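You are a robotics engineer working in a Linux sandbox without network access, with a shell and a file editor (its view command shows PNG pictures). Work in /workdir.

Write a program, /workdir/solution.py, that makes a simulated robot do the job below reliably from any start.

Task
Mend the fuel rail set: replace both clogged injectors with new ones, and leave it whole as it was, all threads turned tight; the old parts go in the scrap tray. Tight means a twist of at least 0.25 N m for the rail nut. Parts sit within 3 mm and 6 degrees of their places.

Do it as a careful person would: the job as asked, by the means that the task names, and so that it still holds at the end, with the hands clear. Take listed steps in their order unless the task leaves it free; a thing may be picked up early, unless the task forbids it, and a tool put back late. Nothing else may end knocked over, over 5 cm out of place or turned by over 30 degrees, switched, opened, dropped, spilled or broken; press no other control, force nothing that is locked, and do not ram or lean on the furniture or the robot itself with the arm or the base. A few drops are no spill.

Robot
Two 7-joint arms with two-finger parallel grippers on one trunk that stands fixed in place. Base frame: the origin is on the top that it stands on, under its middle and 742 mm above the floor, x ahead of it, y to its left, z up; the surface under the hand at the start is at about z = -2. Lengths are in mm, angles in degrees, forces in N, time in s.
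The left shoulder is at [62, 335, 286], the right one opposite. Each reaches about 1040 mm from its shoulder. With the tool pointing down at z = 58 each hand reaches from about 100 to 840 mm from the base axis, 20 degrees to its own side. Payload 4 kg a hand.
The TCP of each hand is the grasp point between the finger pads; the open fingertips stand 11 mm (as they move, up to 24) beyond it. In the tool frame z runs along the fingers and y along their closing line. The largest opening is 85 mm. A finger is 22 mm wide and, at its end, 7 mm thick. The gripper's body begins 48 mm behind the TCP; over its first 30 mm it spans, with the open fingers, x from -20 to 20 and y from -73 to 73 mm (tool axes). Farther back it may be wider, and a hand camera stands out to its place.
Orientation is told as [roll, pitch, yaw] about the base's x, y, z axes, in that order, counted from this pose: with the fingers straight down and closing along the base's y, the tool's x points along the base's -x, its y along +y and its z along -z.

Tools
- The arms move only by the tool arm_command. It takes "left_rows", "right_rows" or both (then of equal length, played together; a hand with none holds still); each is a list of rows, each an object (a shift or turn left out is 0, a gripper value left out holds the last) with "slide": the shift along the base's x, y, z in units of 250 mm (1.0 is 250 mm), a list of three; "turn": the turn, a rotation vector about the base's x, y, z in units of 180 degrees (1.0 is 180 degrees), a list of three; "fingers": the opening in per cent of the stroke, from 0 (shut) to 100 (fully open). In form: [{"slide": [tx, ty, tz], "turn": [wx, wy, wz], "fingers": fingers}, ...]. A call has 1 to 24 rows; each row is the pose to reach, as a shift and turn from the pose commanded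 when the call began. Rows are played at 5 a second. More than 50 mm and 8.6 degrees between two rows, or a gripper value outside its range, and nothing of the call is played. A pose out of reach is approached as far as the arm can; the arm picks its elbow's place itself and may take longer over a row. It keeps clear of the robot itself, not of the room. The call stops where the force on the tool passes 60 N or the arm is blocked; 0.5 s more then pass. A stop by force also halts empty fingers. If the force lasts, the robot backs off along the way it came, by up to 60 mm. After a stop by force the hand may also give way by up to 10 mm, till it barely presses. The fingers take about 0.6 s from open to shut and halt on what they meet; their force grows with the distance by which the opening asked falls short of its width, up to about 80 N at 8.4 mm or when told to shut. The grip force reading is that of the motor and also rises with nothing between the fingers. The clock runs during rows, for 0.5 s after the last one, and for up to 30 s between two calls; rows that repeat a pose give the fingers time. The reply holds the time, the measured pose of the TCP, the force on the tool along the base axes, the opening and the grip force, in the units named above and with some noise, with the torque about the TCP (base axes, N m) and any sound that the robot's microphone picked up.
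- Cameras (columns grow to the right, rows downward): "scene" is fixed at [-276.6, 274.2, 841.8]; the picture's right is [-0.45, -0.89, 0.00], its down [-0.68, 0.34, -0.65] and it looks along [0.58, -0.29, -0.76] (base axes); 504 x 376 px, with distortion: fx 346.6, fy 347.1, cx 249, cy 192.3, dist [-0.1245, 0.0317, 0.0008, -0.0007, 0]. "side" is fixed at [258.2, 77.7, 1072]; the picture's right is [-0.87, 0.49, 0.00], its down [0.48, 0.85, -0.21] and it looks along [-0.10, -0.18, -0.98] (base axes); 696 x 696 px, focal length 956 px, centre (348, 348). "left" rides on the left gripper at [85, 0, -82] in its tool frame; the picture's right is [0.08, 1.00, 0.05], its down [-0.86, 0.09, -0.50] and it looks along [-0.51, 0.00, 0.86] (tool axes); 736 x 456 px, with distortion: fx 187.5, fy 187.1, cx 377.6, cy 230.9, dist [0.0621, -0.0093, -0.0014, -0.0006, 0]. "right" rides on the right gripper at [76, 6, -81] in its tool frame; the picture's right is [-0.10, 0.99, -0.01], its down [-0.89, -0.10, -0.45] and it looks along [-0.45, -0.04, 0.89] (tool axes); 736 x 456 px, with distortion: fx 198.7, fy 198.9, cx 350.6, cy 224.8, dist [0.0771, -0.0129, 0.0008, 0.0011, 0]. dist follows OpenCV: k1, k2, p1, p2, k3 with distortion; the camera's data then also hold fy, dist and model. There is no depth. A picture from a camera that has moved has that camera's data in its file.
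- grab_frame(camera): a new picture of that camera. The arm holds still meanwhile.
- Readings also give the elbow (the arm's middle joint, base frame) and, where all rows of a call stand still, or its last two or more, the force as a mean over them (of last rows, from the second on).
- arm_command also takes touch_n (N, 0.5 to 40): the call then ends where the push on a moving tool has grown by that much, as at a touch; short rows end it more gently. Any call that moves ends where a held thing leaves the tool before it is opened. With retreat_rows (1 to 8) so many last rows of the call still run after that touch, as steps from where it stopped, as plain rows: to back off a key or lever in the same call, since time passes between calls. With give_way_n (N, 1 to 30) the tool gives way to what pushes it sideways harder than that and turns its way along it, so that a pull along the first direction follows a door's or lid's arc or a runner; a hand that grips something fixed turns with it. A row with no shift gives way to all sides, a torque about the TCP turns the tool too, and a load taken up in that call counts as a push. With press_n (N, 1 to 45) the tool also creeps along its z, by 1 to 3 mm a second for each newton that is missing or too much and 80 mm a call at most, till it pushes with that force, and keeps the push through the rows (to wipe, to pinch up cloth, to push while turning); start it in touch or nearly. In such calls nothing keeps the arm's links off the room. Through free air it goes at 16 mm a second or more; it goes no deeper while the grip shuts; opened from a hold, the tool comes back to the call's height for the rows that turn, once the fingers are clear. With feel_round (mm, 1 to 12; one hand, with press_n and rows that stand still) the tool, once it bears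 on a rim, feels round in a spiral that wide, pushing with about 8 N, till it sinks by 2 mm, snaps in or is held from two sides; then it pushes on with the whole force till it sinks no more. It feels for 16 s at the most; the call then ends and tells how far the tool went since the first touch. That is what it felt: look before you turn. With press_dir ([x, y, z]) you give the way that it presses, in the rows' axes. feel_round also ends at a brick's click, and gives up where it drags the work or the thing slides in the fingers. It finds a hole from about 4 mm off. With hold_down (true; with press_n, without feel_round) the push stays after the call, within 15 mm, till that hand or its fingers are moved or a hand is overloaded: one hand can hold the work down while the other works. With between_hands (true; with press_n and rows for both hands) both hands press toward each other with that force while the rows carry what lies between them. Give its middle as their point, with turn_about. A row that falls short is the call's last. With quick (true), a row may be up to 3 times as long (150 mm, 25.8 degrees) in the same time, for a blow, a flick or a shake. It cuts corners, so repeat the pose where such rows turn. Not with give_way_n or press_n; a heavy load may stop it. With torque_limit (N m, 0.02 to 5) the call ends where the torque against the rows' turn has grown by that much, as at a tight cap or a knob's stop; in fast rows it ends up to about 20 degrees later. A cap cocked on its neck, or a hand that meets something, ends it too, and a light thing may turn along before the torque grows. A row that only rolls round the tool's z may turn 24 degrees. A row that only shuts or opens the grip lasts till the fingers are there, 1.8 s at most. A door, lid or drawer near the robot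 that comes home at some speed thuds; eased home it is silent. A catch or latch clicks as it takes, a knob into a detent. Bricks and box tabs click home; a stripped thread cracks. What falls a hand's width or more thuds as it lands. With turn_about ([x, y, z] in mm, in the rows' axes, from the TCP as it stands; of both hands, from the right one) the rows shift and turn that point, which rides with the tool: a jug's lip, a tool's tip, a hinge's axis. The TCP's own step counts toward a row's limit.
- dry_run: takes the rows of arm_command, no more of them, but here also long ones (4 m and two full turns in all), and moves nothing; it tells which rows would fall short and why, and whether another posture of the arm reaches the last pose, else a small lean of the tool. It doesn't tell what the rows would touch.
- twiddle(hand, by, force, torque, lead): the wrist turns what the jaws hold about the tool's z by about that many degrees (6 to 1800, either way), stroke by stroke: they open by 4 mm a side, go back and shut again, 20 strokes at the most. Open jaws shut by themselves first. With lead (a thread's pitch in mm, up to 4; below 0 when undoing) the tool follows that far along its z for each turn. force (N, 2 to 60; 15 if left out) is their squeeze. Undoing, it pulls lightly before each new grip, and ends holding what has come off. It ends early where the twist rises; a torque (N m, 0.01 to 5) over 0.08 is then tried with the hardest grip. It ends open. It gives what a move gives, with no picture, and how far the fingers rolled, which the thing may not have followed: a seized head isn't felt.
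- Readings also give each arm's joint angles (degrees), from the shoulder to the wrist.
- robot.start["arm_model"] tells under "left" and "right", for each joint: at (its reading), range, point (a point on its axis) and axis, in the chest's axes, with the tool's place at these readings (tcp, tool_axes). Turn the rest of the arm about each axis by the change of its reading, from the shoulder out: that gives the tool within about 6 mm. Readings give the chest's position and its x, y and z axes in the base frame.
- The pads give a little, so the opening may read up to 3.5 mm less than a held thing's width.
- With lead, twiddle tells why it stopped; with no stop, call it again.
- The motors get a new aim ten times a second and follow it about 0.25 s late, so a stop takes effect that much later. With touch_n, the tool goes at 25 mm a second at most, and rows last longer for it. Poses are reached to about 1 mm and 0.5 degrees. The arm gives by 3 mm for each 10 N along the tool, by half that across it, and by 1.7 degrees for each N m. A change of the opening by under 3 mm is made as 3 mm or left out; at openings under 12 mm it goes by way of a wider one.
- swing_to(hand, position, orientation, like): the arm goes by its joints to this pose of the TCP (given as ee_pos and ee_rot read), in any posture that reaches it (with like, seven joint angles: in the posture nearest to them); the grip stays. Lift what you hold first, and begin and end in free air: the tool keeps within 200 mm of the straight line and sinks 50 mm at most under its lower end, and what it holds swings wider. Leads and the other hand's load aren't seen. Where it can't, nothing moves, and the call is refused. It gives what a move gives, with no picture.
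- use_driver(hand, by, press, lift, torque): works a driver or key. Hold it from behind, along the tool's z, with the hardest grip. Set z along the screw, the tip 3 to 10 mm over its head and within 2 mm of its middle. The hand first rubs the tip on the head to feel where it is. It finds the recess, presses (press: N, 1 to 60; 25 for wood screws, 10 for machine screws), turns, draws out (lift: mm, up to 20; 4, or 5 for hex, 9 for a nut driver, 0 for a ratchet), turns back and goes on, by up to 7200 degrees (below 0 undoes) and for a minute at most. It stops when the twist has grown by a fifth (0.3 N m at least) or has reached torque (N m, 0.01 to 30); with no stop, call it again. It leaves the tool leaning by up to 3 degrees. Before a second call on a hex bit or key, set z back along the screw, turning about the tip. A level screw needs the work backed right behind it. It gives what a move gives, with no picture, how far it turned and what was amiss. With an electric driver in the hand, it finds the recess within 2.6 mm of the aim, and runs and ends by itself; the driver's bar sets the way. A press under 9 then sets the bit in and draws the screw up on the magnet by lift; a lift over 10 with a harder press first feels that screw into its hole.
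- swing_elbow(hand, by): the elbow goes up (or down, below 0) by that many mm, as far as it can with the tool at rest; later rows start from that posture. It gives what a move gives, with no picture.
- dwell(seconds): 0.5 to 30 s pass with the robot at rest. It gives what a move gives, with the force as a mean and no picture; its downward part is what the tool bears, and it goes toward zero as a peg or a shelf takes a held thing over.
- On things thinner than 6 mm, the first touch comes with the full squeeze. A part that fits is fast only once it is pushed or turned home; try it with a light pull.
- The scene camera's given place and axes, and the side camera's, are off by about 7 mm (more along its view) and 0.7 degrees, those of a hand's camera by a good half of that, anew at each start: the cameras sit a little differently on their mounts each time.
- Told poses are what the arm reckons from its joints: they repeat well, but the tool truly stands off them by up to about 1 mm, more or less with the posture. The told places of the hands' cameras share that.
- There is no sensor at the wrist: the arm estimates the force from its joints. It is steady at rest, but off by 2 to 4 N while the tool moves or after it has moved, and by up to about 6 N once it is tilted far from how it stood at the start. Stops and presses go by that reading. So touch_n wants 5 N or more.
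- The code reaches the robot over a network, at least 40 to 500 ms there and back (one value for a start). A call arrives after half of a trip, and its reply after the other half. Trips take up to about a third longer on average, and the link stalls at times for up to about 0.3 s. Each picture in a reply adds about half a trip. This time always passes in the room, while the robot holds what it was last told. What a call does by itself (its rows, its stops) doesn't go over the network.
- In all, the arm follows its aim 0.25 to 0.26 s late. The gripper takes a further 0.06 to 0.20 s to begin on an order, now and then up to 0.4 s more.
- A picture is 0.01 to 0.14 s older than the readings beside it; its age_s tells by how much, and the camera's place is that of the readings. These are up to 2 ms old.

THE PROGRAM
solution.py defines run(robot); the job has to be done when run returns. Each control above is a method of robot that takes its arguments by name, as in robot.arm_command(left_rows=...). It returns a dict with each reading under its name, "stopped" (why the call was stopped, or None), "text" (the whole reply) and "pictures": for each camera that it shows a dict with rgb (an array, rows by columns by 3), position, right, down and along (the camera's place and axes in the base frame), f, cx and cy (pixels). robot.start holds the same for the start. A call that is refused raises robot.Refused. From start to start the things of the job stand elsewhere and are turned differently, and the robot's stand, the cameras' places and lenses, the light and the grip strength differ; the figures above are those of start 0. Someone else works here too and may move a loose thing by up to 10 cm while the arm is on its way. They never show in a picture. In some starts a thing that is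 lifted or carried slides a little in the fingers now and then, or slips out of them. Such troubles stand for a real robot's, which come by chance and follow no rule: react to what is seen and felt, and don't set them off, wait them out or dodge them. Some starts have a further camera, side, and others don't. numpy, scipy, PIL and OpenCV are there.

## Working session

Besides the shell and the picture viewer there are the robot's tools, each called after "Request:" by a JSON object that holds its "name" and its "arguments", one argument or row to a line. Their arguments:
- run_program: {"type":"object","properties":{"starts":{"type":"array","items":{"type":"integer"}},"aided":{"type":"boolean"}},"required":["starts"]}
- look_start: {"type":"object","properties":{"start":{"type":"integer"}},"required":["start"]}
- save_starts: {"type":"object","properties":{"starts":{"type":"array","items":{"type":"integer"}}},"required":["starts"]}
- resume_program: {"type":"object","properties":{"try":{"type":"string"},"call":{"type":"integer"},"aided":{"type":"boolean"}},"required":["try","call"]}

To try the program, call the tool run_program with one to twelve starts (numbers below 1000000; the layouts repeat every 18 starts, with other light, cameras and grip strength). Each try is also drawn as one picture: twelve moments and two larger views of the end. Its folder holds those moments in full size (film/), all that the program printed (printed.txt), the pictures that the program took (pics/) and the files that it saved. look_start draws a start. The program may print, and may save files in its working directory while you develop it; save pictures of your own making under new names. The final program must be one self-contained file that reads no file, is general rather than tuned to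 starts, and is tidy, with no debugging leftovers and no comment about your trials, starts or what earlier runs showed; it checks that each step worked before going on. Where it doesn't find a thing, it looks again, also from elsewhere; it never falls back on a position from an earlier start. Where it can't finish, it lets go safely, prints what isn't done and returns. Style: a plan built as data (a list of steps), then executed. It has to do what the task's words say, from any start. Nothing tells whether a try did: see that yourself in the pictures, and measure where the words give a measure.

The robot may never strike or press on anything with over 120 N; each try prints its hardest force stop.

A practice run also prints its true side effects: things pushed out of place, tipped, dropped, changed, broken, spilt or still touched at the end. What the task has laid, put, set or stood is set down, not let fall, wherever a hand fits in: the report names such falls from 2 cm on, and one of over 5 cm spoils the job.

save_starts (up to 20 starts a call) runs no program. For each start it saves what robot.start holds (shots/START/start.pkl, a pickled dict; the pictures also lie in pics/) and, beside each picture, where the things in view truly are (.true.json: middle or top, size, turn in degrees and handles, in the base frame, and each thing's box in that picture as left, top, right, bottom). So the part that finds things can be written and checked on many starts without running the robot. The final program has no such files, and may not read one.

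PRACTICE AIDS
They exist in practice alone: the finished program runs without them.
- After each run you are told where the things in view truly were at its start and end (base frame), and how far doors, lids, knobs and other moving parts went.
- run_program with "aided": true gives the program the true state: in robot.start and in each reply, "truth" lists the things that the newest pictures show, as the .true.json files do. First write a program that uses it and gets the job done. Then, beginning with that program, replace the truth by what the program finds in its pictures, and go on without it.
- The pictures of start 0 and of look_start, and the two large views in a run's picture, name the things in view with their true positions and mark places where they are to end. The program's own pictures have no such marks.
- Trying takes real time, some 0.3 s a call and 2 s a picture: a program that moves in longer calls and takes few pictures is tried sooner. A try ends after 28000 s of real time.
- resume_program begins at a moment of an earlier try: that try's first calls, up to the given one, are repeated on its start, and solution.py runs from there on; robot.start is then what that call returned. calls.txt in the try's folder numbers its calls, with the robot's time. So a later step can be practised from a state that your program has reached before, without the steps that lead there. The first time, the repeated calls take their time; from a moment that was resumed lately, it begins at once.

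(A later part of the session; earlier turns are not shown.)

Request:
{"name": "run_program", "arguments": {
  "starts": [82,83,84,85,86,87,88,89,90,91,92,99]
}}

```text
start 82: the program ran to its end; ended at 1292 s after 610 calls; force stops 0; side effects: none; picture: runs/028_start82/film.png
truly, at the start (base frame, mm): fuel rail middle [273.0, -94.0, 113.0], turned -101.0 degrees; port injector middle [287.0, 6.0, 71.0], turned -101.0 degrees; port injector middle [274.0, -60.0, 71.0], turned -101.0 degrees; port injector middle [141.0, -6.0, 8.0], turned -69.0 degrees; port injector middle [421.0, 133.0, 8.0], turned -178.0 degrees; rail nut middle [300.0, 50.0, 129.0], turned -101.0 degrees; rail nut middle [245.0, -238.0, 129.0], turned -101.0 degrees; clogged injector middle [262.0, -126.0, 71.0], turned -101.0 degrees; clogged injector middle [249.0, -191.0, 71.0], turned -101.0 degrees; scrap tray inside top [194.0, -382.0, 4.0], turned 83.0 degrees; leaflet middle [577.0, -71.0, 142.0], turned -100.0 degrees; scrap tray middle [194.0, -382.0, 18.0], turned -97.0 degrees
truly, at the end (base frame, mm): fuel rail middle [273.0, -93.0, 113.0], turned -101.0 degrees; port injector middle [287.0, 6.0, 71.0], turned -101.0 degrees; port injector middle [274.0, -60.0, 71.0], turned -101.0 degrees; port injector middle [262.0, -126.0, 71.0], turned -102.0 degrees; port injector middle [249.0, -191.0, 71.0], turned -100.0 degrees; rail nut middle [300.0, 50.0, 129.0], turned -65.0 degrees; rail nut middle [245.0, -238.0, 129.0], turned 88.0 degrees; clogged injector middle [151.0, -397.0, 13.0], turned 28.0 degrees; clogged injector middle [201.0, -374.0, 13.0], turned 50.0 degrees; scrap tray inside top [194.0, -382.0, 4.0], turned 83.0 degrees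; scrap tray middle [194.0, -382.0, 18.0], turned -97.0 degrees
A rail nut is down, but the pads slip on it below 0.3 N m; it may not be tight.
The fuel rail set is mended.

start 83: the program ran to its end; ended at 1336 s after 632 calls; force stops 0; side effects: none; picture: runs/028_start83/film.png
truly, at the start (base frame, mm): fuel rail middle [282.0, -42.0, 121.0], turned -89.0 degrees; port injector middle [124.0, 215.0, 3.0], turned -111.0 degrees; port injector middle [277.0, -4.0, 73.0], turned -89.0 degrees; port injector middle [277.0, -81.0, 73.0], turned -89.0 degrees; port injector middle [413.0, 119.0, 3.0], turned -124.0 degrees; rail nut middle [280.0, 125.0, 139.0], turned -89.0 degrees; rail nut middle [284.0, -210.0, 139.0], turned 84.0 degrees; clogged injector middle [276.0, 72.0, 73.0], turned -89.0 degrees; clogged injector middle [278.0, -157.0, 73.0], turned -89.0 degrees; scrap tray inside top [154.0, -76.0, -4.0], turned -180.0 degrees; leaflet middle [573.0, -48.0, 114.0], turned -87.0 degrees
truly, at the end (base frame, mm): fuel rail middle [282.0, -42.0, 121.0], turned -90.0 degrees; port injector middle [276.0, 72.0, 73.0], turned -89.0 degrees; port injector middle [277.0, -4.0, 73.0], turned -89.0 degrees; port injector middle [277.0, -81.0, 73.0], turned -89.0 degrees; port injector middle [278.0, -157.0, 73.0], turned -90.0 degrees; rail nut middle [280.0, 125.0, 138.0], turned 41.0 degrees; rail nut middle [284.0, -210.0, 138.0], turned -36.0 degrees; clogged injector middle [105.0, -90.0, 7.0], turned 5.0 degrees; clogged injector middle [203.0, -87.0, 5.0], turned -173.0 degrees; scrap tray inside top [154.0, -76.0, -4.0], turned -180.0 degrees
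The fuel rail set is mended.

start 84: the program ran to its end; ended at 1402 s after 689 calls; force stops 0; side effects: none; picture: runs/028_start84/film.png
truly, at the start (base frame, mm): fuel rail middle [284.0, 51.0, 110.0], turned -97.0 degrees; port injector middle [293.0, 153.0, 68.0], turned -97.0 degrees; port injector middle [224.0, 383.0, 4.0], turned 68.0 degrees; port injector middle [275.0, 18.0, 68.0], turned -97.0 degrees; port injector middle [156.0, 95.0, 5.0], turned 34.0 degrees; rail nut middle [303.0, 199.0, 126.0], turned -97.0 degrees; rail nut middle [265.0, -97.0, 126.0], turned -97.0 degrees; clogged injector middle [284.0, 86.0, 68.0], turned -97.0 degrees; clogged injector middle [266.0, -49.0, 68.0], turned -97.0 degrees; scrap tray inside top [238.0, -247.0, -1.0], turned 96.0 degrees; leaflet middle [580.0, 135.0, 133.0], turned -91.0 degrees; scrap tray middle [238.0, -247.0, 13.0], turned -84.0 degrees
truly, at the end (base frame, mm): fuel rail middle [284.0, 51.0, 110.0], turned -98.0 degrees; port injector middle [293.0, 153.0, 68.0], turned -97.0 degrees; port injector middle [284.0, 86.0, 68.0], turned -98.0 degrees; port injector middle [275.0, 18.0, 68.0], turned -97.0 degrees; port injector middle [266.0, -49.0, 68.0], turned -97.0 degrees; rail nut middle [303.0, 199.0, 126.0], turned -97.0 degrees; rail nut middle [265.0, -97.0, 126.0], turned 41.0 degrees; clogged injector middle [259.0, -235.0, 8.0], turned 132.0 degrees; clogged injector middle [273.0, -288.0, 8.0], turned 119.0 degrees; scrap tray inside top [238.0, -246.0, -1.0], turned 96.0 degrees
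Trouble in the step 'scrap the first clogged injector': the injector slipped out of the left hand.
The fuel rail set is mended.

start 85: the program ran to its end; ended at 1286 s after 592 calls; force stops 0; side effects: none; picture: runs/028_start85/film.png
truly, at the start (base frame, mm): fuel rail middle [272.0, 64.0, 115.0], turned -93.0 degrees; port injector middle [272.0, 169.0, 71.0], turned -93.0 degrees; port injector middle [323.0, 132.0, 28.0], turned 129.0 degrees; port injector middle [265.0, 30.0, 71.0], turned -93.0 degrees; port injector middle [366.0, 238.0, 7.0], turned -40.0 degrees; rail nut middle [280.0, 217.0, 133.0], turned -170.0 degrees; rail nut middle [264.0, -88.0, 131.0], turned -93.0 degrees; clogged injector middle [269.0, 99.0, 71.0], turned -93.0 degrees; clogged injector middle [262.0, -40.0, 71.0], turned -93.0 degrees; scrap tray inside top [236.0, -234.0, 1.0], turned 88.0 degrees; leaflet middle [540.0, 55.0, 127.0], turned -102.0 degrees; scrap tray middle [236.0, -234.0, 16.0], turned -92.0 degrees
truly, at the end (base frame, mm): fuel rail middle [272.0, 64.0, 115.0], turned -93.0 degrees; port injector middle [272.0, 169.0, 71.0], turned -93.0 degrees; port injector middle [269.0, 99.0, 71.0], turned -92.0 degrees; port injector middle [265.0, 30.0, 71.0], turned -93.0 degrees; port injector middle [262.0, -40.0, 71.0], turned -93.0 degrees; rail nut middle [280.0, 217.0, 131.0], turned 87.0 degrees; rail nut middle [264.0, -88.0, 131.0], turned 104.0 degrees; clogged injector middle [234.0, -219.0, 10.0], turned 90.0 degrees; clogged injector middle [226.0, -245.0, 10.0], turned -116.0 degrees; scrap tray inside top [236.0, -234.0, 1.0], turned 88.0 degrees
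A rail nut is down, but the pads slip on it below 0.3 N m; it may not be tight.
The fuel rail set is mended.

start 86: the program ran to its end; ended at 1186 s after 610 calls; force stops 0; side effects: inj is still touched; picture: runs/028_start86/film.png
truly, at the start (base frame, mm): fuel rail middle [252.0, -80.0, 121.0], turned -55.0 degrees; port injector middle [92.0, 240.0, 6.0], turned 29.0 degrees; port injector middle [50.0, 176.0, 4.0], turned 79.0 degrees; port injector middle [269.0, -113.0, 74.0], turned -55.0 degrees; port injector middle [311.0, -174.0, 74.0], turned -55.0 degrees; rail nut middle [158.0, 54.0, 139.0], turned 108.0 degrees; rail nut middle [345.0, -213.0, 138.0], turned -55.0 degrees; clogged injector middle [226.0, -52.0, 74.0], turned -55.0 degrees; clogged injector middle [183.0, 9.0, 74.0], turned -55.0 degrees; scrap tray inside top [372.0, -332.0, -2.0], turned -72.0 degrees; leaflet middle [401.0, 161.0, 127.0], turned -55.0 degrees; leaflet middle [728.0, 274.0, 127.0], turned 119.0 degrees; scrap tray middle [372.0, -332.0, 11.0], turned 108.0 degrees
truly, at the end (base frame, mm): fuel rail middle [570.0, -351.0, 18.0], turned -115.0 degrees; port injector middle [193.0, -227.0, 50.0], turned 78.0 degrees; port injector middle [50.0, 176.0, 4.0], turned 79.0 degrees; port injector middle [269.0, -113.0, 74.0], turned -55.0 degrees; port injector middle [311.0, -174.0, 74.0], turned -55.0 degrees; rail nut middle [295.0, -550.0, 2.0], turned -71.0 degrees; rail nut middle [569.0, -200.0, 2.0], turned -19.0 degrees; clogged injector middle [353.0, -354.0, 8.0], turned 41.0 degrees; clogged injector middle [406.0, -374.0, 8.0], turned 135.0 degrees; scrap tray inside top [372.0, -332.0, -2.0], turned -72.0 degrees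; scrap tray middle [372.0, -332.0, 11.0], turned 108.0 degrees; leaflet middle [401.0, 161.0, 127.0], turned -55.0 degrees
Trouble in the step 'take off the first rail nut': the nut is nowhere to be seen.
Trouble in the step 'fit the first new injector': the fingers did not shut on the injector.
Trouble in the step 'fit the first new injector': the fingers did not shut on the injector.
Trouble in the step 'fit the first new injector': the injector does not snap into its seat.
Trouble in the step 'fit the first new injector': the injector did not come down on the table.
Trouble in the step 'fit the first new injector': the injector did not come down on the table.
Trouble in the step 'fit the first new injector': the injector did not come down on the table.
Trouble in the step 'fit the first new injector': the injector did not come down on the table.
Trouble in the step 'fit the first new injector': the injector did not come down on the table.
Trouble in the step 'bring the hands clear': the injector did not come down on the table.
Trouble in the step 'bring the hands clear': the injector did not come down on the table.
Trouble in the step 'bring the hands clear': the injector did not come down on the table.
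Trouble in the step 'bring the hands clear': the injector did not come down on the table.
Trouble in the step 'bring the hands clear': the injector did not come down on the table.
Trouble in the step 'bring the hands clear': the injector did not come down on the table.
Trouble in the step 'bring the hands clear': the injector did not come down on the table.
Trouble in the step 'bring the hands clear': the injector did not come down on the table.
Not done: fit the first new injector; fit the second new injector; put the rail back; screw the first rail nut on tight; screw the second rail nut on tight.

start 87: the program ran to its end; ended at 1435 s after 651 calls; force stops 0; side effects: none; picture: runs/028_start87/film.png
truly, at the start (base frame, mm): fuel rail middle [297.0, -50.0, 124.0], turned -81.0 degrees; port injector middle [275.0, 60.0, 77.0], turned -81.0 degrees; port injector middle [131.0, 86.0, 6.0], turned -6.0 degrees; port injector middle [298.0, -88.0, 77.0], turned -81.0 degrees; port injector middle [237.0, 323.0, 6.0], turned 154.0 degrees; rail nut middle [272.0, 112.0, 141.0], turned 61.0 degrees; rail nut middle [323.0, -212.0, 141.0], turned -81.0 degrees; clogged injector middle [286.0, -14.0, 77.0], turned -81.0 degrees; clogged injector middle [310.0, -162.0, 77.0], turned -81.0 degrees; scrap tray inside top [340.0, -352.0, 0.0], turned 92.0 degrees; leaflet middle [586.0, -44.0, 139.0], turned -90.0 degrees; scrap tray middle [340.0, -352.0, 14.0], turned -88.0 degrees
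truly, at the end (base frame, mm): fuel rail middle [298.0, -49.0, 124.0], turned -81.0 degrees; port injector middle [275.0, 60.0, 77.0], turned -81.0 degrees; port injector middle [286.0, -14.0, 77.0], turned -80.0 degrees; port injector middle [298.0, -88.0, 77.0], turned -81.0 degrees; port injector middle [310.0, -162.0, 77.0], turned -81.0 degrees; rail nut middle [272.0, 112.0, 141.0], turned -38.0 degrees; rail nut middle [323.0, -212.0, 141.0], turned -136.0 degrees; clogged injector middle [330.0, -378.0, 10.0], turned 80.0 degrees; clogged injector middle [346.0, -342.0, 10.0], turned 65.0 degrees; scrap tray inside top [339.0, -352.0, 0.0], turned 92.0 degrees; scrap tray middle [339.0, -352.0, 14.0], turned -88.0 degrees
The fuel rail set is mended.

start 88: the program ran to its end; ended at 1224 s after 599 calls; force stops 0; side effects: none; picture: runs/028_start88/film.png
truly, at the start (base frame, mm): fuel rail middle [267.0, 88.0, 126.0], turned -99.0 degrees; port injector middle [140.0, 114.0, 6.0], turned -78.0 degrees; port injector middle [267.0, 126.0, 78.0], turned -99.0 degrees; port injector middle [243.0, 343.0, 9.0], turned -165.0 degrees; port injector middle [243.0, -25.0, 78.0], turned -99.0 degrees; rail nut middle [293.0, 253.0, 144.0], turned -99.0 degrees; rail nut middle [240.0, -78.0, 144.0], turned -99.0 degrees; clogged injector middle [279.0, 202.0, 78.0], turned -99.0 degrees; clogged injector middle [255.0, 51.0, 78.0], turned -99.0 degrees; scrap tray inside top [214.0, -214.0, 1.0], turned 77.0 degrees; leaflet middle [557.0, -7.0, 129.0], turned -95.0 degrees; scrap tray middle [214.0, -214.0, 15.0], turned -103.0 degrees
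truly, at the end (base frame, mm): fuel rail middle [267.0, 87.0, 126.0], turned -99.0 degrees; port injector middle [279.0, 202.0, 78.0], turned -99.0 degrees; port injector middle [267.0, 126.0, 78.0], turned -99.0 degrees; port injector middle [255.0, 51.0, 78.0], turned -101.0 degrees; port injector middle [243.0, -25.0, 78.0], turned -99.0 degrees; rail nut middle [293.0, 253.0, 144.0], turned -113.0 degrees; rail nut middle [240.0, -78.0, 144.0], turned 55.0 degrees; clogged injector middle [213.0, -201.0, 10.0], turned 99.0 degrees; clogged injector middle [208.0, -258.0, 10.0], turned 78.0 degrees; scrap tray inside top [214.0, -214.0, 1.0], turned 77.0 degrees
A rail nut is down, but the pads slip on it below 0.3 N m; it may not be tight.
The fuel rail set is mended.

start 89: the program ran to its end; ended at 1549 s after 725 calls; force stops 0; side effects: none; picture: runs/028_start89/film.png
truly, at the start (base frame, mm): fuel rail middle [206.0, -71.0, 111.0], turned -84.0 degrees; port injector middle [191.0, 30.0, 68.0], turned -84.0 degrees; port injector middle [106.0, -29.0, 5.0], turned -125.0 degrees; port injector middle [205.0, -105.0, 68.0], turned -84.0 degrees; port injector middle [288.0, 143.0, 4.0], turned 170.0 degrees; rail nut middle [190.0, 78.0, 128.0], turned 142.0 degrees; rail nut middle [222.0, -220.0, 129.0], turned -65.0 degrees; clogged injector middle [198.0, -37.0, 68.0], turned -84.0 degrees; clogged injector middle [212.0, -173.0, 68.0], turned -84.0 degrees; scrap tray inside top [244.0, -355.0, -1.0], turned 116.0 degrees; leaflet middle [505.0, 84.0, 130.0], turned -84.0 degrees; scrap tray middle [244.0, -355.0, 13.0], turned -64.0 degrees
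truly, at the end (base frame, mm): fuel rail middle [206.0, -71.0, 111.0], turned -84.0 degrees; port injector middle [191.0, 30.0, 68.0], turned -84.0 degrees; port injector middle [198.0, -37.0, 68.0], turned -84.0 degrees; port injector middle [205.0, -105.0, 68.0], turned -84.0 degrees; port injector middle [212.0, -173.0, 68.0], turned -83.0 degrees; rail nut middle [190.0, 78.0, 126.0], turned 67.0 degrees; rail nut middle [222.0, -220.0, 126.0], turned -155.0 degrees; clogged injector middle [284.0, -392.0, 8.0], turned 135.0 degrees; clogged injector middle [255.0, -342.0, 8.0], turned 84.0 degrees; scrap tray inside top [244.0, -356.0, -1.0], turned 116.0 degrees; scrap tray middle [244.0, -356.0, 13.0], turned -64.0 degrees
Trouble in the step 'fit the first new injector': the injector is no longer where it was.
Trouble in the step 'fit the first new injector': there is no room for the right hand at its place.
The fuel rail set is mended.

start 90: the program ran to its end; ended at 1555 s after 671 calls; force stops 0; side effects: none; picture: runs/028_start90/film.png
truly, at the start (base frame, mm): fuel rail middle [235.0, -24.0, 115.0], turned -80.0 degrees; port injector middle [214.0, 76.0, 72.0], turned -80.0 degrees; port injector middle [225.0, 9.0, 72.0], turned -80.0 degrees; port injector middle [277.0, 147.0, 8.0], turned 54.0 degrees; port injector middle [34.0, 201.0, 8.0], turned 75.0 degrees; rail nut middle [210.0, 124.0, 133.0], turned -71.0 degrees; rail nut middle [261.0, -173.0, 132.0], turned -149.0 degrees; clogged injector middle [236.0, -59.0, 72.0], turned -80.0 degrees; clogged injector middle [248.0, -127.0, 72.0], turned -80.0 degrees; scrap tray inside top [292.0, -315.0, 2.0], turned 113.0 degrees; leaflet middle [484.0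, 116.0, 128.0], turned -84.0 degrees; scrap tray middle [292.0, -315.0, 16.0], turned -67.0 degrees
truly, at the end (base frame, mm): fuel rail middle [235.0, -24.0, 115.0], turned -80.0 degrees; port injector middle [214.0, 76.0, 72.0], turned -80.0 degrees; port injector middle [225.0, 9.0, 72.0], turned -80.0 degrees; port injector middle [236.0, -59.0, 72.0], turned -80.0 degrees; port injector middle [248.0, -127.0, 72.0], turned -81.0 degrees; rail nut middle [210.0, 124.0, 131.0], turned -147.0 degrees; rail nut middle [261.0, -173.0, 131.0], turned -19.0 degrees; clogged injector middle [265.0, -280.0, 11.0], turned 146.0 degrees; clogged injector middle [323.0, -318.0, 11.0], turned -3.0 degrees; scrap tray inside top [292.0, -314.0, 2.0], turned 113.0 degrees; scrap tray middle [292.0, -314.0, 16.0], turned -67.0 degrees
Trouble in the step 'screw the second rail nut on tight': the nut is no longer where it was.
A rail nut is down, but the pads slip on it below 0.3 N m; it may not be tight.
The fuel rail set is mended.

start 91: the program ran to its end; ended at 664 s after 330 calls; force stops 0; side effects: none; picture: runs/028_start91/film.png
truly, at the start (base frame, mm): fuel rail middle [214.0, 83.0, 107.0], turned -84.0 degrees; port injector middle [151.0, 167.0, -1.0], turned 66.0 degrees; port injector middle [206.0, 117.0, 63.0], turned -84.0 degrees; port injector middle [295.0, 261.0, -1.0], turned 97.0 degrees; port injector middle [221.0, -19.0, 63.0], turned -84.0 degrees; rail nut middle [197.0, 232.0, 125.0], turned -16.0 degrees; rail nut middle [231.0, -66.0, 123.0], turned 34.0 degrees; clogged injector middle [198.0, 185.0, 63.0], turned -84.0 degrees; clogged injector middle [213.0, 49.0, 63.0], turned -84.0 degrees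; scrap tray inside top [255.0, -200.0, -6.0], turned 111.0 degrees; leaflet middle [501.0, 135.0, 121.0], turned -74.0 degrees; scrap tray middle [255.0, -200.0, 8.0], turned -69.0 degrees
truly, at the end (base frame, mm): fuel rail middle [320.0, 525.0, 12.0], turned -9.0 degrees; port injector middle [151.0, 167.0, -1.0], turned 65.0 degrees; port injector middle [206.0, 117.0, 63.0], turned -84.0 degrees; port injector middle [295.0, 261.0, -1.0], turned 97.0 degrees; port injector middle [221.0, -19.0, 63.0], turned -84.0 degrees; rail nut middle [446.0, -201.0, -2.0], turned 54.0 degrees; rail nut middle [546.0, -200.0, -2.0], turned -151.0 degrees; clogged injector middle [263.0, 84.0, 12.0], turned -49.0 degrees; clogged injector middle [213.0, 49.0, 63.0], turned -84.0 degrees; scrap tray inside top [255.0, -200.0, -6.0], turned 111.0 degrees
Trouble in the step 'scrap the first clogged injector': the injector slipped out of the right hand.
Trouble in the step 'scrap the first clogged injector': there is no pose with room enough.
Trouble in the step 'scrap the first clogged injector': there is no pose with room enough.
Trouble in the step 'scrap the first clogged injector': there is no pose with room enough.
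Trouble in the step 'scrap the first clogged injector': there is no pose with room enough.
Trouble in the step 'scrap the first clogged injector': there is no pose with room enough.
Trouble in the step 'scrap the first clogged injector': there is no pose with room enough.
Trouble in the step 'scrap the first clogged injector': there is no pose with room enough.
Not done: scrap the first clogged injector; scrap the second clogged injector; fit the first new injector; fit the second new injector; put the rail back; screw the first rail nut on tight; screw the second rail nut on tight.

start 92: the program ran to its end; ended at 1449 s after 658 calls; force stops 0; side effects: none; picture: runs/028_start92/film.png
truly, at the start (base frame, mm): fuel rail middle [277.0, 90.0, 110.0], turned -103.0 degrees; port injector middle [295.0, 189.0, 68.0], turned -103.0 degrees; port injector middle [280.0, 124.0, 68.0], turned -103.0 degrees; port injector middle [423.0, 411.0, 8.0], turned -102.0 degrees; port injector middle [341.0, 389.0, 6.0], turned 40.0 degrees; rail nut middle [310.0, 233.0, 127.0], turned 19.0 degrees; rail nut middle [243.0, -54.0, 126.0], turned -103.0 degrees; clogged injector middle [265.0, 58.0, 68.0], turned -103.0 degrees; clogged injector middle [249.0, -7.0, 68.0], turned -103.0 degrees; scrap tray inside top [219.0, -198.0, 0.0], turned 94.0 degrees; leaflet middle [539.0, 126.0, 137.0], turned -98.0 degrees
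truly, at the end (base frame, mm): fuel rail middle [277.0, 90.0, 110.0], turned -103.0 degrees; port injector middle [295.0, 189.0, 68.0], turned -103.0 degrees; port injector middle [280.0, 124.0, 68.0], turned -103.0 degrees; port injector middle [264.0, 58.0, 68.0], turned -101.0 degrees; port injector middle [249.0, -7.0, 68.0], turned -101.0 degrees; rail nut middle [310.0, 233.0, 126.0], turned -126.0 degrees; rail nut middle [243.0, -54.0, 126.0], turned -19.0 degrees; clogged injector middle [232.0, -182.0, 9.0], turned 97.0 degrees; clogged injector middle [233.0, -231.0, 9.0], turned 95.0 degrees; scrap tray inside top [219.0, -198.0, 0.0], turned 94.0 degrees
Trouble in the step 'fit the first new injector': the injector slipped out of the left hand.
Trouble in the step 'fit the first new injector': the injector is no longer where it was.
The fuel rail set is mended.

start 99: the program ran to its end; ended at 2480 s after 1314 calls; force stops 0; side effects: none; picture: runs/028_start99/film.png
truly, at the start (base frame, mm): fuel rail middle [235.0, 112.0, 108.0], turned -95.0 degrees; port injector middle [153.0, 315.0, 1.0], turned -81.0 degrees; port injector middle [233.0, 146.0, 65.0], turned -95.0 degrees; port injector middle [416.0, 293.0, 1.0], turned -54.0 degrees; port injector middle [221.0, 11.0, 65.0], turned -95.0 degrees; rail nut middle [248.0, 260.0, 123.0], turned -95.0 degrees; rail nut middle [222.0, -36.0, 125.0], turned -95.0 degrees; clogged injector middle [227.0, 79.0, 65.0], turned -95.0 degrees; clogged injector middle [239.0, 213.0, 65.0], turned -95.0 degrees; scrap tray inside top [192.0, -180.0, -3.0], turned 91.0 degrees; leaflet middle [496.0, 4.0, 129.0], turned -106.0 degrees
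truly, at the end (base frame, mm): fuel rail middle [236.0, 112.0, 108.0], turned -95.0 degrees; port injector middle [239.0, 213.0, 65.0], turned -95.0 degrees; port injector middle [233.0, 146.0, 65.0], turned -95.0 degrees; port injector middle [227.0, 79.0, 65.0], turned -94.0 degrees; port injector middle [221.0, 11.0, 65.0], turned -95.0 degrees; rail nut middle [308.0, 254.0, 4.0], turned -108.0 degrees; rail nut middle [444.0, -375.0, 0.0], turned -29.0 degrees; clogged injector middle [190.0, -160.0, 5.0], turned 119.0 degrees; clogged injector middle [211.0, -209.0, 5.0], turned 122.0 degrees; scrap tray inside top [192.0, -180.0, -3.0], turned 91.0 degrees
Trouble in the step 'scrap the first clogged injector': the injector does not come up.
Trouble in the step 'scrap the first clogged injector': the injector does not come up.
Trouble in the step 'scrap the first clogged injector': the injector does not come up.
Trouble in the step 'scrap the first clogged injector': the injector does not come up.
Trouble in the step 'scrap the first clogged injector': the injector does not come up.
Trouble in the step 'scrap the first clogged injector': the injector does not come up.
Trouble in the step 'screw the first rail nut on tight': the nut slipped out of the left hand.
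Trouble in the step 'screw the first rail nut on tight': the nut is nowhere to be seen.
Trouble in the step 'screw the first rail nut on tight': the nut is nowhere to be seen.
Trouble in the step 'screw the first rail nut on tight': the nut is nowhere to be seen.
Trouble in the step 'screw the first rail nut on tight': the nut is nowhere to be seen.
Trouble in the step 'screw the first rail nut on tight': the nut is nowhere to be seen.
Trouble in the step 'screw the first rail nut on tight': the nut is nowhere to be seen.
Trouble in the step 'screw the first rail nut on tight': the nut is nowhere to be seen.
Not done: screw the first rail nut on tight; screw the second rail nut on tight.
```

```bash
cd /workdir/dev; wc -l src/*.py; cat src/h_worker.py
```

```text
   168 src/a_geometry.py
    70 src/b_robot_model.py
   275 src/c_views.py
    46 src/d_parts.py
   350 src/e_hands.py
   367 src/f_things.py
   241 src/g_bench.py
   320 src/h_worker.py
   348 src/i_steps.py
  2185 total
# ---------------------------------------------------------------- looking, taking and putting down

SURVEY = [((280, 130, 380), 75), ((260, 130, 380), -165), ((280, 480, 380), 90)]
WIDER_SURVEY = [((200, 60, 300), 170), ((420, 330, 400), 0), ((150, 560, 300), -10), ((330, 0, 420), 0)]
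UNSEEN_SPACE = [box((130, 900), (-450, 450), (-10, 160)), box((380, 900), (-450, 450), (-10, 310))]
CLOSE_LOOKS, FAR_LOOKS = (75, 120, 170, 230), (210, 270, 330)
MEETING_PLACES = [(280, 0, 290), (330, 0, 380), (230, 0, 330), (400, 0, 450),
                  (150, 0, 330), (170, 0, 270), (160, 70, 310), (160, -70, 310)]
PLAY = 12.0
DETOUR = 5.0
GIVING_HAND = Solid(gripper_parts(20 + PLAY) + WRIST_PARTS)


def cheapest(options, room_of, least, ample=15.0):
    """The choice with the lowest cost among pairs (cost, choice), where a lack of room adds to the cost."""
    lowest, best = np.inf, None
    for cost, choice in sorted(options, key=lambda option: option[0]):
        if cost >= lowest:
            break
        room = room_of(choice)
        cost += 4 * max(0.0, (ample - room) / (ample - least)) ** 2
        if room >= least and cost < lowest:
            lowest, best = cost, choice
    if best is None:
        raise NoRoom("there is no pose with room enough")
    return best


def taking_facings(thing, taker, grip):
    """The costs of the facings with which a hand can take a thing out of the other one's grip, and bring it home."""
    return {facing: cost + strain(taker.side, thing.top_grasp(facing, thing.home).tool)
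            for facing, cost in thing.facings.items()
            if GIVING_HAND.clearance(thing.top_grasp(facing, grip).tool(hand_points(OPEN / 2)), 12) >= 12}


class Worker:
    """Both hands at the bench."""

    def __init__(self, robot):
        readings = dict(robot.start)
        self.hands = [Hand(robot, name, readings) for name in ("left", "right")]
        self.first_views = [self.look(hand, picture=robot.start["pictures"][hand.name]) for hand in self.hands]
        self.bench, self.tried = None, []
        self.troubles = Trouble, robot.Refused, ValueError

    def other(self, hand):
        return self.hands[hand is self.hands[0]]

    def holder_of(self, thing):
        return next((hand for hand in self.hands if hand.held is thing), None)

    def surroundings(self, *leave_out):
        held = [hand.held for hand in self.hands]
        return STAND_PARTS + (self.bench.parts([*held, *leave_out]) if self.bench else UNSEEN_SPACE)

    def travel(self, hand, goal, gap=None):
        table = box((-300, 1200), (-1200, 1200), (-99, self.bench.table if self.bench else 0))
        obstacles = Solid(self.surroundings() + self.other(hand).parts() + [table])
        hand.travel(goal, obstacles, gap)
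        if hand.is_wound_up() and not hand.held:
            hand.travel(hand.rest, obstacles)
            hand.unwind()
            hand.travel(goal, obstacles)

    def send_to_rest(self, hand):
        if not hand.is_at(hand.rest, 10):
            self.travel(hand, hand.rest)

    def go(self, hand, goal, gap=None):
        """Brings a hand to a pose, with the other one out of the way."""
        self.send_to_rest(self.other(hand))
        self.travel(hand, goal, gap)

    def choose(self, options, leave_out=(), least=2.0, ample=15.0):
        """The best of options (cost, hand, tool poses, opening, ...), less its cost. Those tried before cost more."""
        solids = {hand: Solid(self.surroundings(*leave_out) + self.other(hand).parts(self.other(hand).rest))
                  for hand in self.hands}
        gauge = functools.cache(lambda hand, gap: hand.gauge(solids[hand], gap))

        def cost_of(cost, hand, poses):
            tried = sum(user is hand and norm(pose.at - poses[0].at) < 10 and abs(pose.axes - poses[0].axes).max() < 0.2
                        for user, pose in self.tried)
            return cost + max(strain(hand.side, pose) for pose in poses) + tried

        def room_of(choice):
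            hand, poses, gap = choice[:3]
            points = hand_points(round(gap))
            lowest = min((pose(points)[:, 2] + 20 * (points[:, 2] > -20)).min() for pose in poses)
            return min(map(gauge(hand, gap), poses)) if lowest > self.bench.table + 10 else -np.inf

        choice = cheapest([(cost_of(*option[:3]), option[1:]) for option in options], room_of, least, ample)
        self.tried.append((choice[0], choice[1][0]))
        return choice

    def look(self, hand, thing=None, picture=None):
        """A view without the robot and, if a thing is looked for, without what could be taken for it."""
        parts = hand.arm_parts() + hand.pose.place(hand.load) + self.other(hand).parts()
        view = hand.look(picture).without(parts + (self.bench.lookalikes(thing) if thing else STAND_PARTS))
        if thing:
            view.empty = view.without(self.surroundings(thing)).clear
        return view

    def survey(self, spots):
        views = []
        for hand, (place, facing) in itertools.product(self.hands, spots):
            self.go(hand, from_above(np.multiply(place, (1, hand.side, 1)), facing * hand.side), OPEN)
            views.append(self.look(hand))
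        return views

    def look_at(self, place, distances, hands, thing=None, count=2):
        """Views of a place from different sides."""
        views, blockers = [], Solid(self.surroundings(thing))
        poses = [(distance / 100 + norm(tilt) / 25, from_above(place, facing).turned(tilt).backed(distance))
                 for facing in range(0, 360, 30) for distance in distances
                 for tilt in [ORIGIN] + [25 * turn(Z * way) @ X for way in range(0, 360, 90)]]
        for _ in range(count):
            options = []
            for hand, (cost, pose) in itertools.product(hands, poses):
                eye = pose(hand.mount.at)
                if all(angle_between(eye - place, view.camera.at - place) > 28 for view in views):
                    cost += 3 * (blockers.clearance(np.linspace(place + 12 * Z, eye, 30)) < 2)
                    cost += hand.reach_to(place) / 600 + norm(hand.aim.way_to(pose)[1]) / 500
                    options.append((cost, hand, [pose], hand.gap if hand.held else OPEN))
            hand, (pose,), gap = self.choose(options, least=10, ample=45)
            self.go(hand, pose, gap)
            views.append(self.look(hand, thing))
            hands = [hand]
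        return views

    def locate(self, thing):
        """Finds a thing anew, round its last known place or else all over the table, and returns views that show it."""
        table = self.bench.table
        below = np.array([*thing.middle()[:2], table + 12])
        spots = sorted(box((160, 440), (-450, -150, 150, 450), below[2:]), key=lambda spot: norm(spot - below))
        looks = [(thing.middle(), CLOSE_LOOKS)] * (not thing.lost) + [(spot, FAR_LOOKS) for spot in (below, *spots)]
        for place, distances in looks:
            with contextlib.suppress(NoRoom):
                for _ in range(3):
                    views = self.look_at(place, distances, self.hands, thing)
                    pose, match = thing.find(views, place, distances[0] + 50, table)
                    if match < FAINT_MATCH:
                        break
                    if match > GOOD_MATCH and distances == CLOSE_LOOKS and norm(thing.middle(pose) - place) < 35:
                        thing.seen_at(pose)
                        return views
                    place, distances = thing.middle(pose), CLOSE_LOOKS
        raise Trouble(f"the {thing.name} is nowhere to be seen")

    def close_on(self, hand, thing, grasp):
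        """Goes the last way to a grasp and shuts the fingers."""
        hand.settle(grasp.tool.backed(20))
        if hand.feel(grasp.tool.at - hand.aim.at):
            if norm(hand.pose.at - grasp.tool.at) > 4:
                raise Trouble(f"the fingers met something on their way to the {thing.name}")
            hand.settle(hand.pose.backed(1.5))
        hand.set_gap(0)
        if not -3.5 < hand.gap - grasp.width < 8:
            raise Trouble(f"the fingers did not shut on the {thing.name}")

    def lift(self, hand, thing, grasp, distance=30):
        """Draws a gripped thing straight up."""
        hand.take(thing, grasp)
        if thing.mounted:
            thing.mounted, thing.taker, thing.home = False, hand, thing.home or hand.pose @ hand.grip
        goal = hand.aim.moved(distance * Z)
        hand.shift(distance * Z, 2)
        if not hand.is_at(goal, 5):
            hand.shift((hand.pose.at - hand.aim.at) * Z)
            thing.mounted = norm(hand.leave().pose.at - thing.home.at) < 10
            raise Trouble(f"the {thing.name} does not come up")

    def pick_up(self, thing, cost_of=lambda hand, hold, grip: 0.0):
        """Takes a loose thing by the best grasp, with cost_of added, and returns the hand."""
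        views = self.locate(thing)

        def choose(keep=None):
            options = []
            for hand, grasp in itertools.product(self.hands, thing.grasps(self.bench.table)):
                poses = [grasp.tool.backed(distance) for distance in (0, 20, 40)]
                cost = grasp.cost + cost_of(hand, grasp.hold, grasp.tool.inverse() @ thing.pose)
                is_there = hand is keep and hand.is_at(poses[-1], 10)
                options.append((cost - is_there, hand, poses, grasp.width + PLAY, grasp))
            return self.choose(options, [thing], least=-1, ample=8)

        hand, poses, gap, grasp = choose()
        self.go(hand, poses[-1], gap)
        views.append(self.look(hand, thing))
        pose, match = thing.fit(views, thing.pose)
        if min(match, thing.fit(views[-1:], pose)[1]) < FAINT_MATCH:
            raise Trouble(f"the {thing.name} is no longer where it was")
        thing.seen_at(pose)
        self.tried.pop()
        hand, poses, gap, grasp = choose(hand)
        if not hand.is_at(poses[-1], 10) or abs(hand.gap - gap) > 3:
            self.go(hand, poses[-1], gap)
        self.close_on(hand, thing, grasp)
        self.lift(hand, thing, grasp)
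        return hand

    def fetch(self, thing):
        """Gets a thing into a hand that holds it by its top and can bring it home, and returns that hand."""
        def cost_of(hand, hold, grip):
            if hold == "top":
                costs = [strain(hand.side, home @ grip.inverse()) + (thing.taker is self.other(hand))
                         for home in thing.homes()]
            else:
                costs = taking_facings(thing, self.other(hand), grip).values() if hold == "side" else []
            return min([DETOUR, *costs])

        for _ in range(6):
            hand = self.holder_of(thing) or self.pick_up(thing, cost_of)
            if cost_of(hand, hand.grasp.hold, hand.grip) >= DETOUR:
                self.park(hand, [thing.taker] if thing.taker else self.hands)
            elif hand.grasp.hold == "side":
                return self.hand_over(hand, self.other(hand))
            else:
                return hand
        raise Trouble(f"no hand can bring the {thing.name} to its place")

    def let_go(self, hand):
        """Opens the fingers and draws back."""
        if hand.held:
            hand.leave()
        hand.set_gap(min(hand.gap + PLAY, OPEN))
        hand.move(hand.aim.backed(35), 12)

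    def park(self, hand, reachers):
        """Sets the held thing down, best where these hands can reach it and after a short way over bare table."""
        thing, options = hand.held, []
        tool = Pose(ORIGIN, tilted(hand.aim.axes, 180) if hand.grasp.laying is None else hand.grasp.laying)
        tool = tool.moved(-thing.middle(tool @ hand.grip) * (1, 1, 0) - tool(np.vstack(hand.load))[:, 2].min() * Z)
        next_grasp = min(replace(thing, pose=tool @ hand.grip).grasps(0), key=lambda grasp: grasp.cost)
        tools = [tool, next_grasp.tool] if next_grasp.hold == "awkward" else [tool]
        footprint, room_at = wireframe([tool(np.vstack(hand.load))], 30), self.bench.free_room([thing])
        for place in box(range(120, 640, 25), range(-575, 576, 25), (self.bench.table,)):
            if room_at(place[None]) > 35 and 250 < hand.reach_to(place) < 700:
                way = norm(place - hand.aim.at) * (1 + 2 * np.mean(room_at(np.linspace(hand.aim.at, place)) < 5))
                missed = sum(not 250 < user.reach_to(place) < 660 for user in reachers)
                for yaw in range(0, 360, 15 if thing is self.bench.rail else 45):
                    room = room_at(upright(place, yaw)(footprint)).min()
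                    if room > 15:
                        cost = (way + abs(wrap(yaw))) / 400 + max(0, 3 - room / 20) ** 2 + 2 * DETOUR * missed
                        options.append((cost, hand, [upright(place, yaw) @ tool for tool in tools], hand.gap + PLAY))
        tool = self.choose(options, least=10, ample=40)[1][0]
        self.go(hand, tool.moved(22 * Z))
        hand.check_grip()
        if not hand.feel(-45 * Z):
            raise Trouble(f"the {thing.name} did not come down on the table")
        self.let_go(hand)

    def lower_home(self, hand, above, slack, offsets, force=TOUCH):
        """Lowers the held thing to within slack of its home's height; where it lands higher, tries beside."""
        thing, options = hand.held, []
        for home in thing.homes():
            tool = hand.tool_for_load(home).moved((above + 10) * Z)
            options.append((abs(joints_for(hand.side, tool)[6]) / 200, hand, [tool], hand.gap + PLAY, home))
        _, (hover,), _, home = self.choose(options, least=-3, ample=3)
        self.go(hand, hover)
        for dx, dy, yaw in offsets:
            if not hand.check_grip():
                raise Trouble(f"the {thing.name} has turned in the fingers")
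            tool = hand.tool_for_load(home)
            hand.settle(tool.nudged((dx, dy, 0, 0, 0, yaw)).moved(above * Z))
            hand.feel(-(above + 8) * Z, force)
            if hand.pose.at[2] < tool.at[2] + slack:
                return
            hand.shift((tool.at[2] + above - hand.pose.at[2]) * Z)
        raise Trouble(f"the {thing.name} does not go into its place")

    def meeting_poses(self, giver, taker):
        """Where one hand holds out its thing, where the other takes it by its top, and with which facing."""
        thing, options, room_at = giver.held, [], self.bench.free_room([giver.held])
        facings = taking_facings(thing, taker, giver.grip)
        facings = {facing: cost for facing, cost in facings.items() if cost < min(facings.values()) + 1}
        for place, toward, rise, roll in itertools.product(np.array(MEETING_PLACES, float), (70, 90, 110, 130),
                                                           (15, 35, 55, 75), range(0, 360, 20)):
            axis = turn(Z * toward * taker.side) @ turn(Y * -rise) @ X
            pose = Pose(place, axes_from(axis, Z) @ turn(Z * roll))
            giving = giver.tool_for_load(pose)
            cost = strain(giver.side, giving) + (room_at(place[None])[0] < 30)
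            if cost < 3:
                for facing, extra in facings.items():
                    taking = thing.top_grasp(facing, pose).tool
                    options.append((cost + extra + strain(taker.side, taking), (giving, taking, facing)))
        room = {hand: hand.gauge(Solid(self.surroundings()), OPEN / 2) for hand in self.hands}
        return cheapest(options, lambda choice: min(room[giver](choice[0]), room[taker](choice[1])), 25, 50)

    def hand_over(self, giver, taker):
        """Passes a thing that is held by its side to a hand that takes it by its top."""
        thing = giver.held
        giving, taking, facing = self.meeting_poses(giver, taker)
        self.go(giver, giving)
        self.travel(taker, taking.backed(30), thing.top_width + 2 * PLAY)
        views, expected = [self.look_between(hand) for hand in (taker, giver)], giver.pose @ giver.grip
        fits = [thing.fit(views, expected.moved(4 * way)) for way in (ORIGIN, X, -X, Y, -Y, Z, -Z)]
        thing.pose, match = max(fits, key=lambda fit: fit[1])
        if match < FAINT_MATCH - 0.1:
            self.park(giver, self.hands)
            raise Trouble(f"the {thing.name} did not lie in the hand as expected")
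        giver.grip, grasp = giver.pose.inverse() @ thing.pose, thing.top_grasp(facing)
        self.close_on(taker, thing, grasp)
        taker.take(thing, grasp)
        self.let_go(giver)
        views = [self.look_between(hand) for hand in (taker, giver)]
        taker.know_grip(thing.fit_in_hand([view.seen_from(taker.pose) for view in views], taker.grip), views[0])
        return taker

    def look_between(self, hand):
        other = self.other(hand)
        return hand.look().without(other.pose.place(gripper_parts(other.gap)))

    def draw_back(self):
        """Takes the hands away from whatever they were at. An empty one lets go first; a load is to be gripped anew."""
        for hand in sorted(self.hands, key=lambda hand: bool(hand.held)):
            if not hand.is_at(hand.rest, 10):
                if hand.held:
                    hand.grasp.hold, hand.grasp.laying = "awkward", None
                else:
                    hand.set_gap(min(hand.gap + PLAY / 2, OPEN))
                hand.shift(30 * (Z if hand.held else -hand.aim.axes[:, 2]), 6)
```

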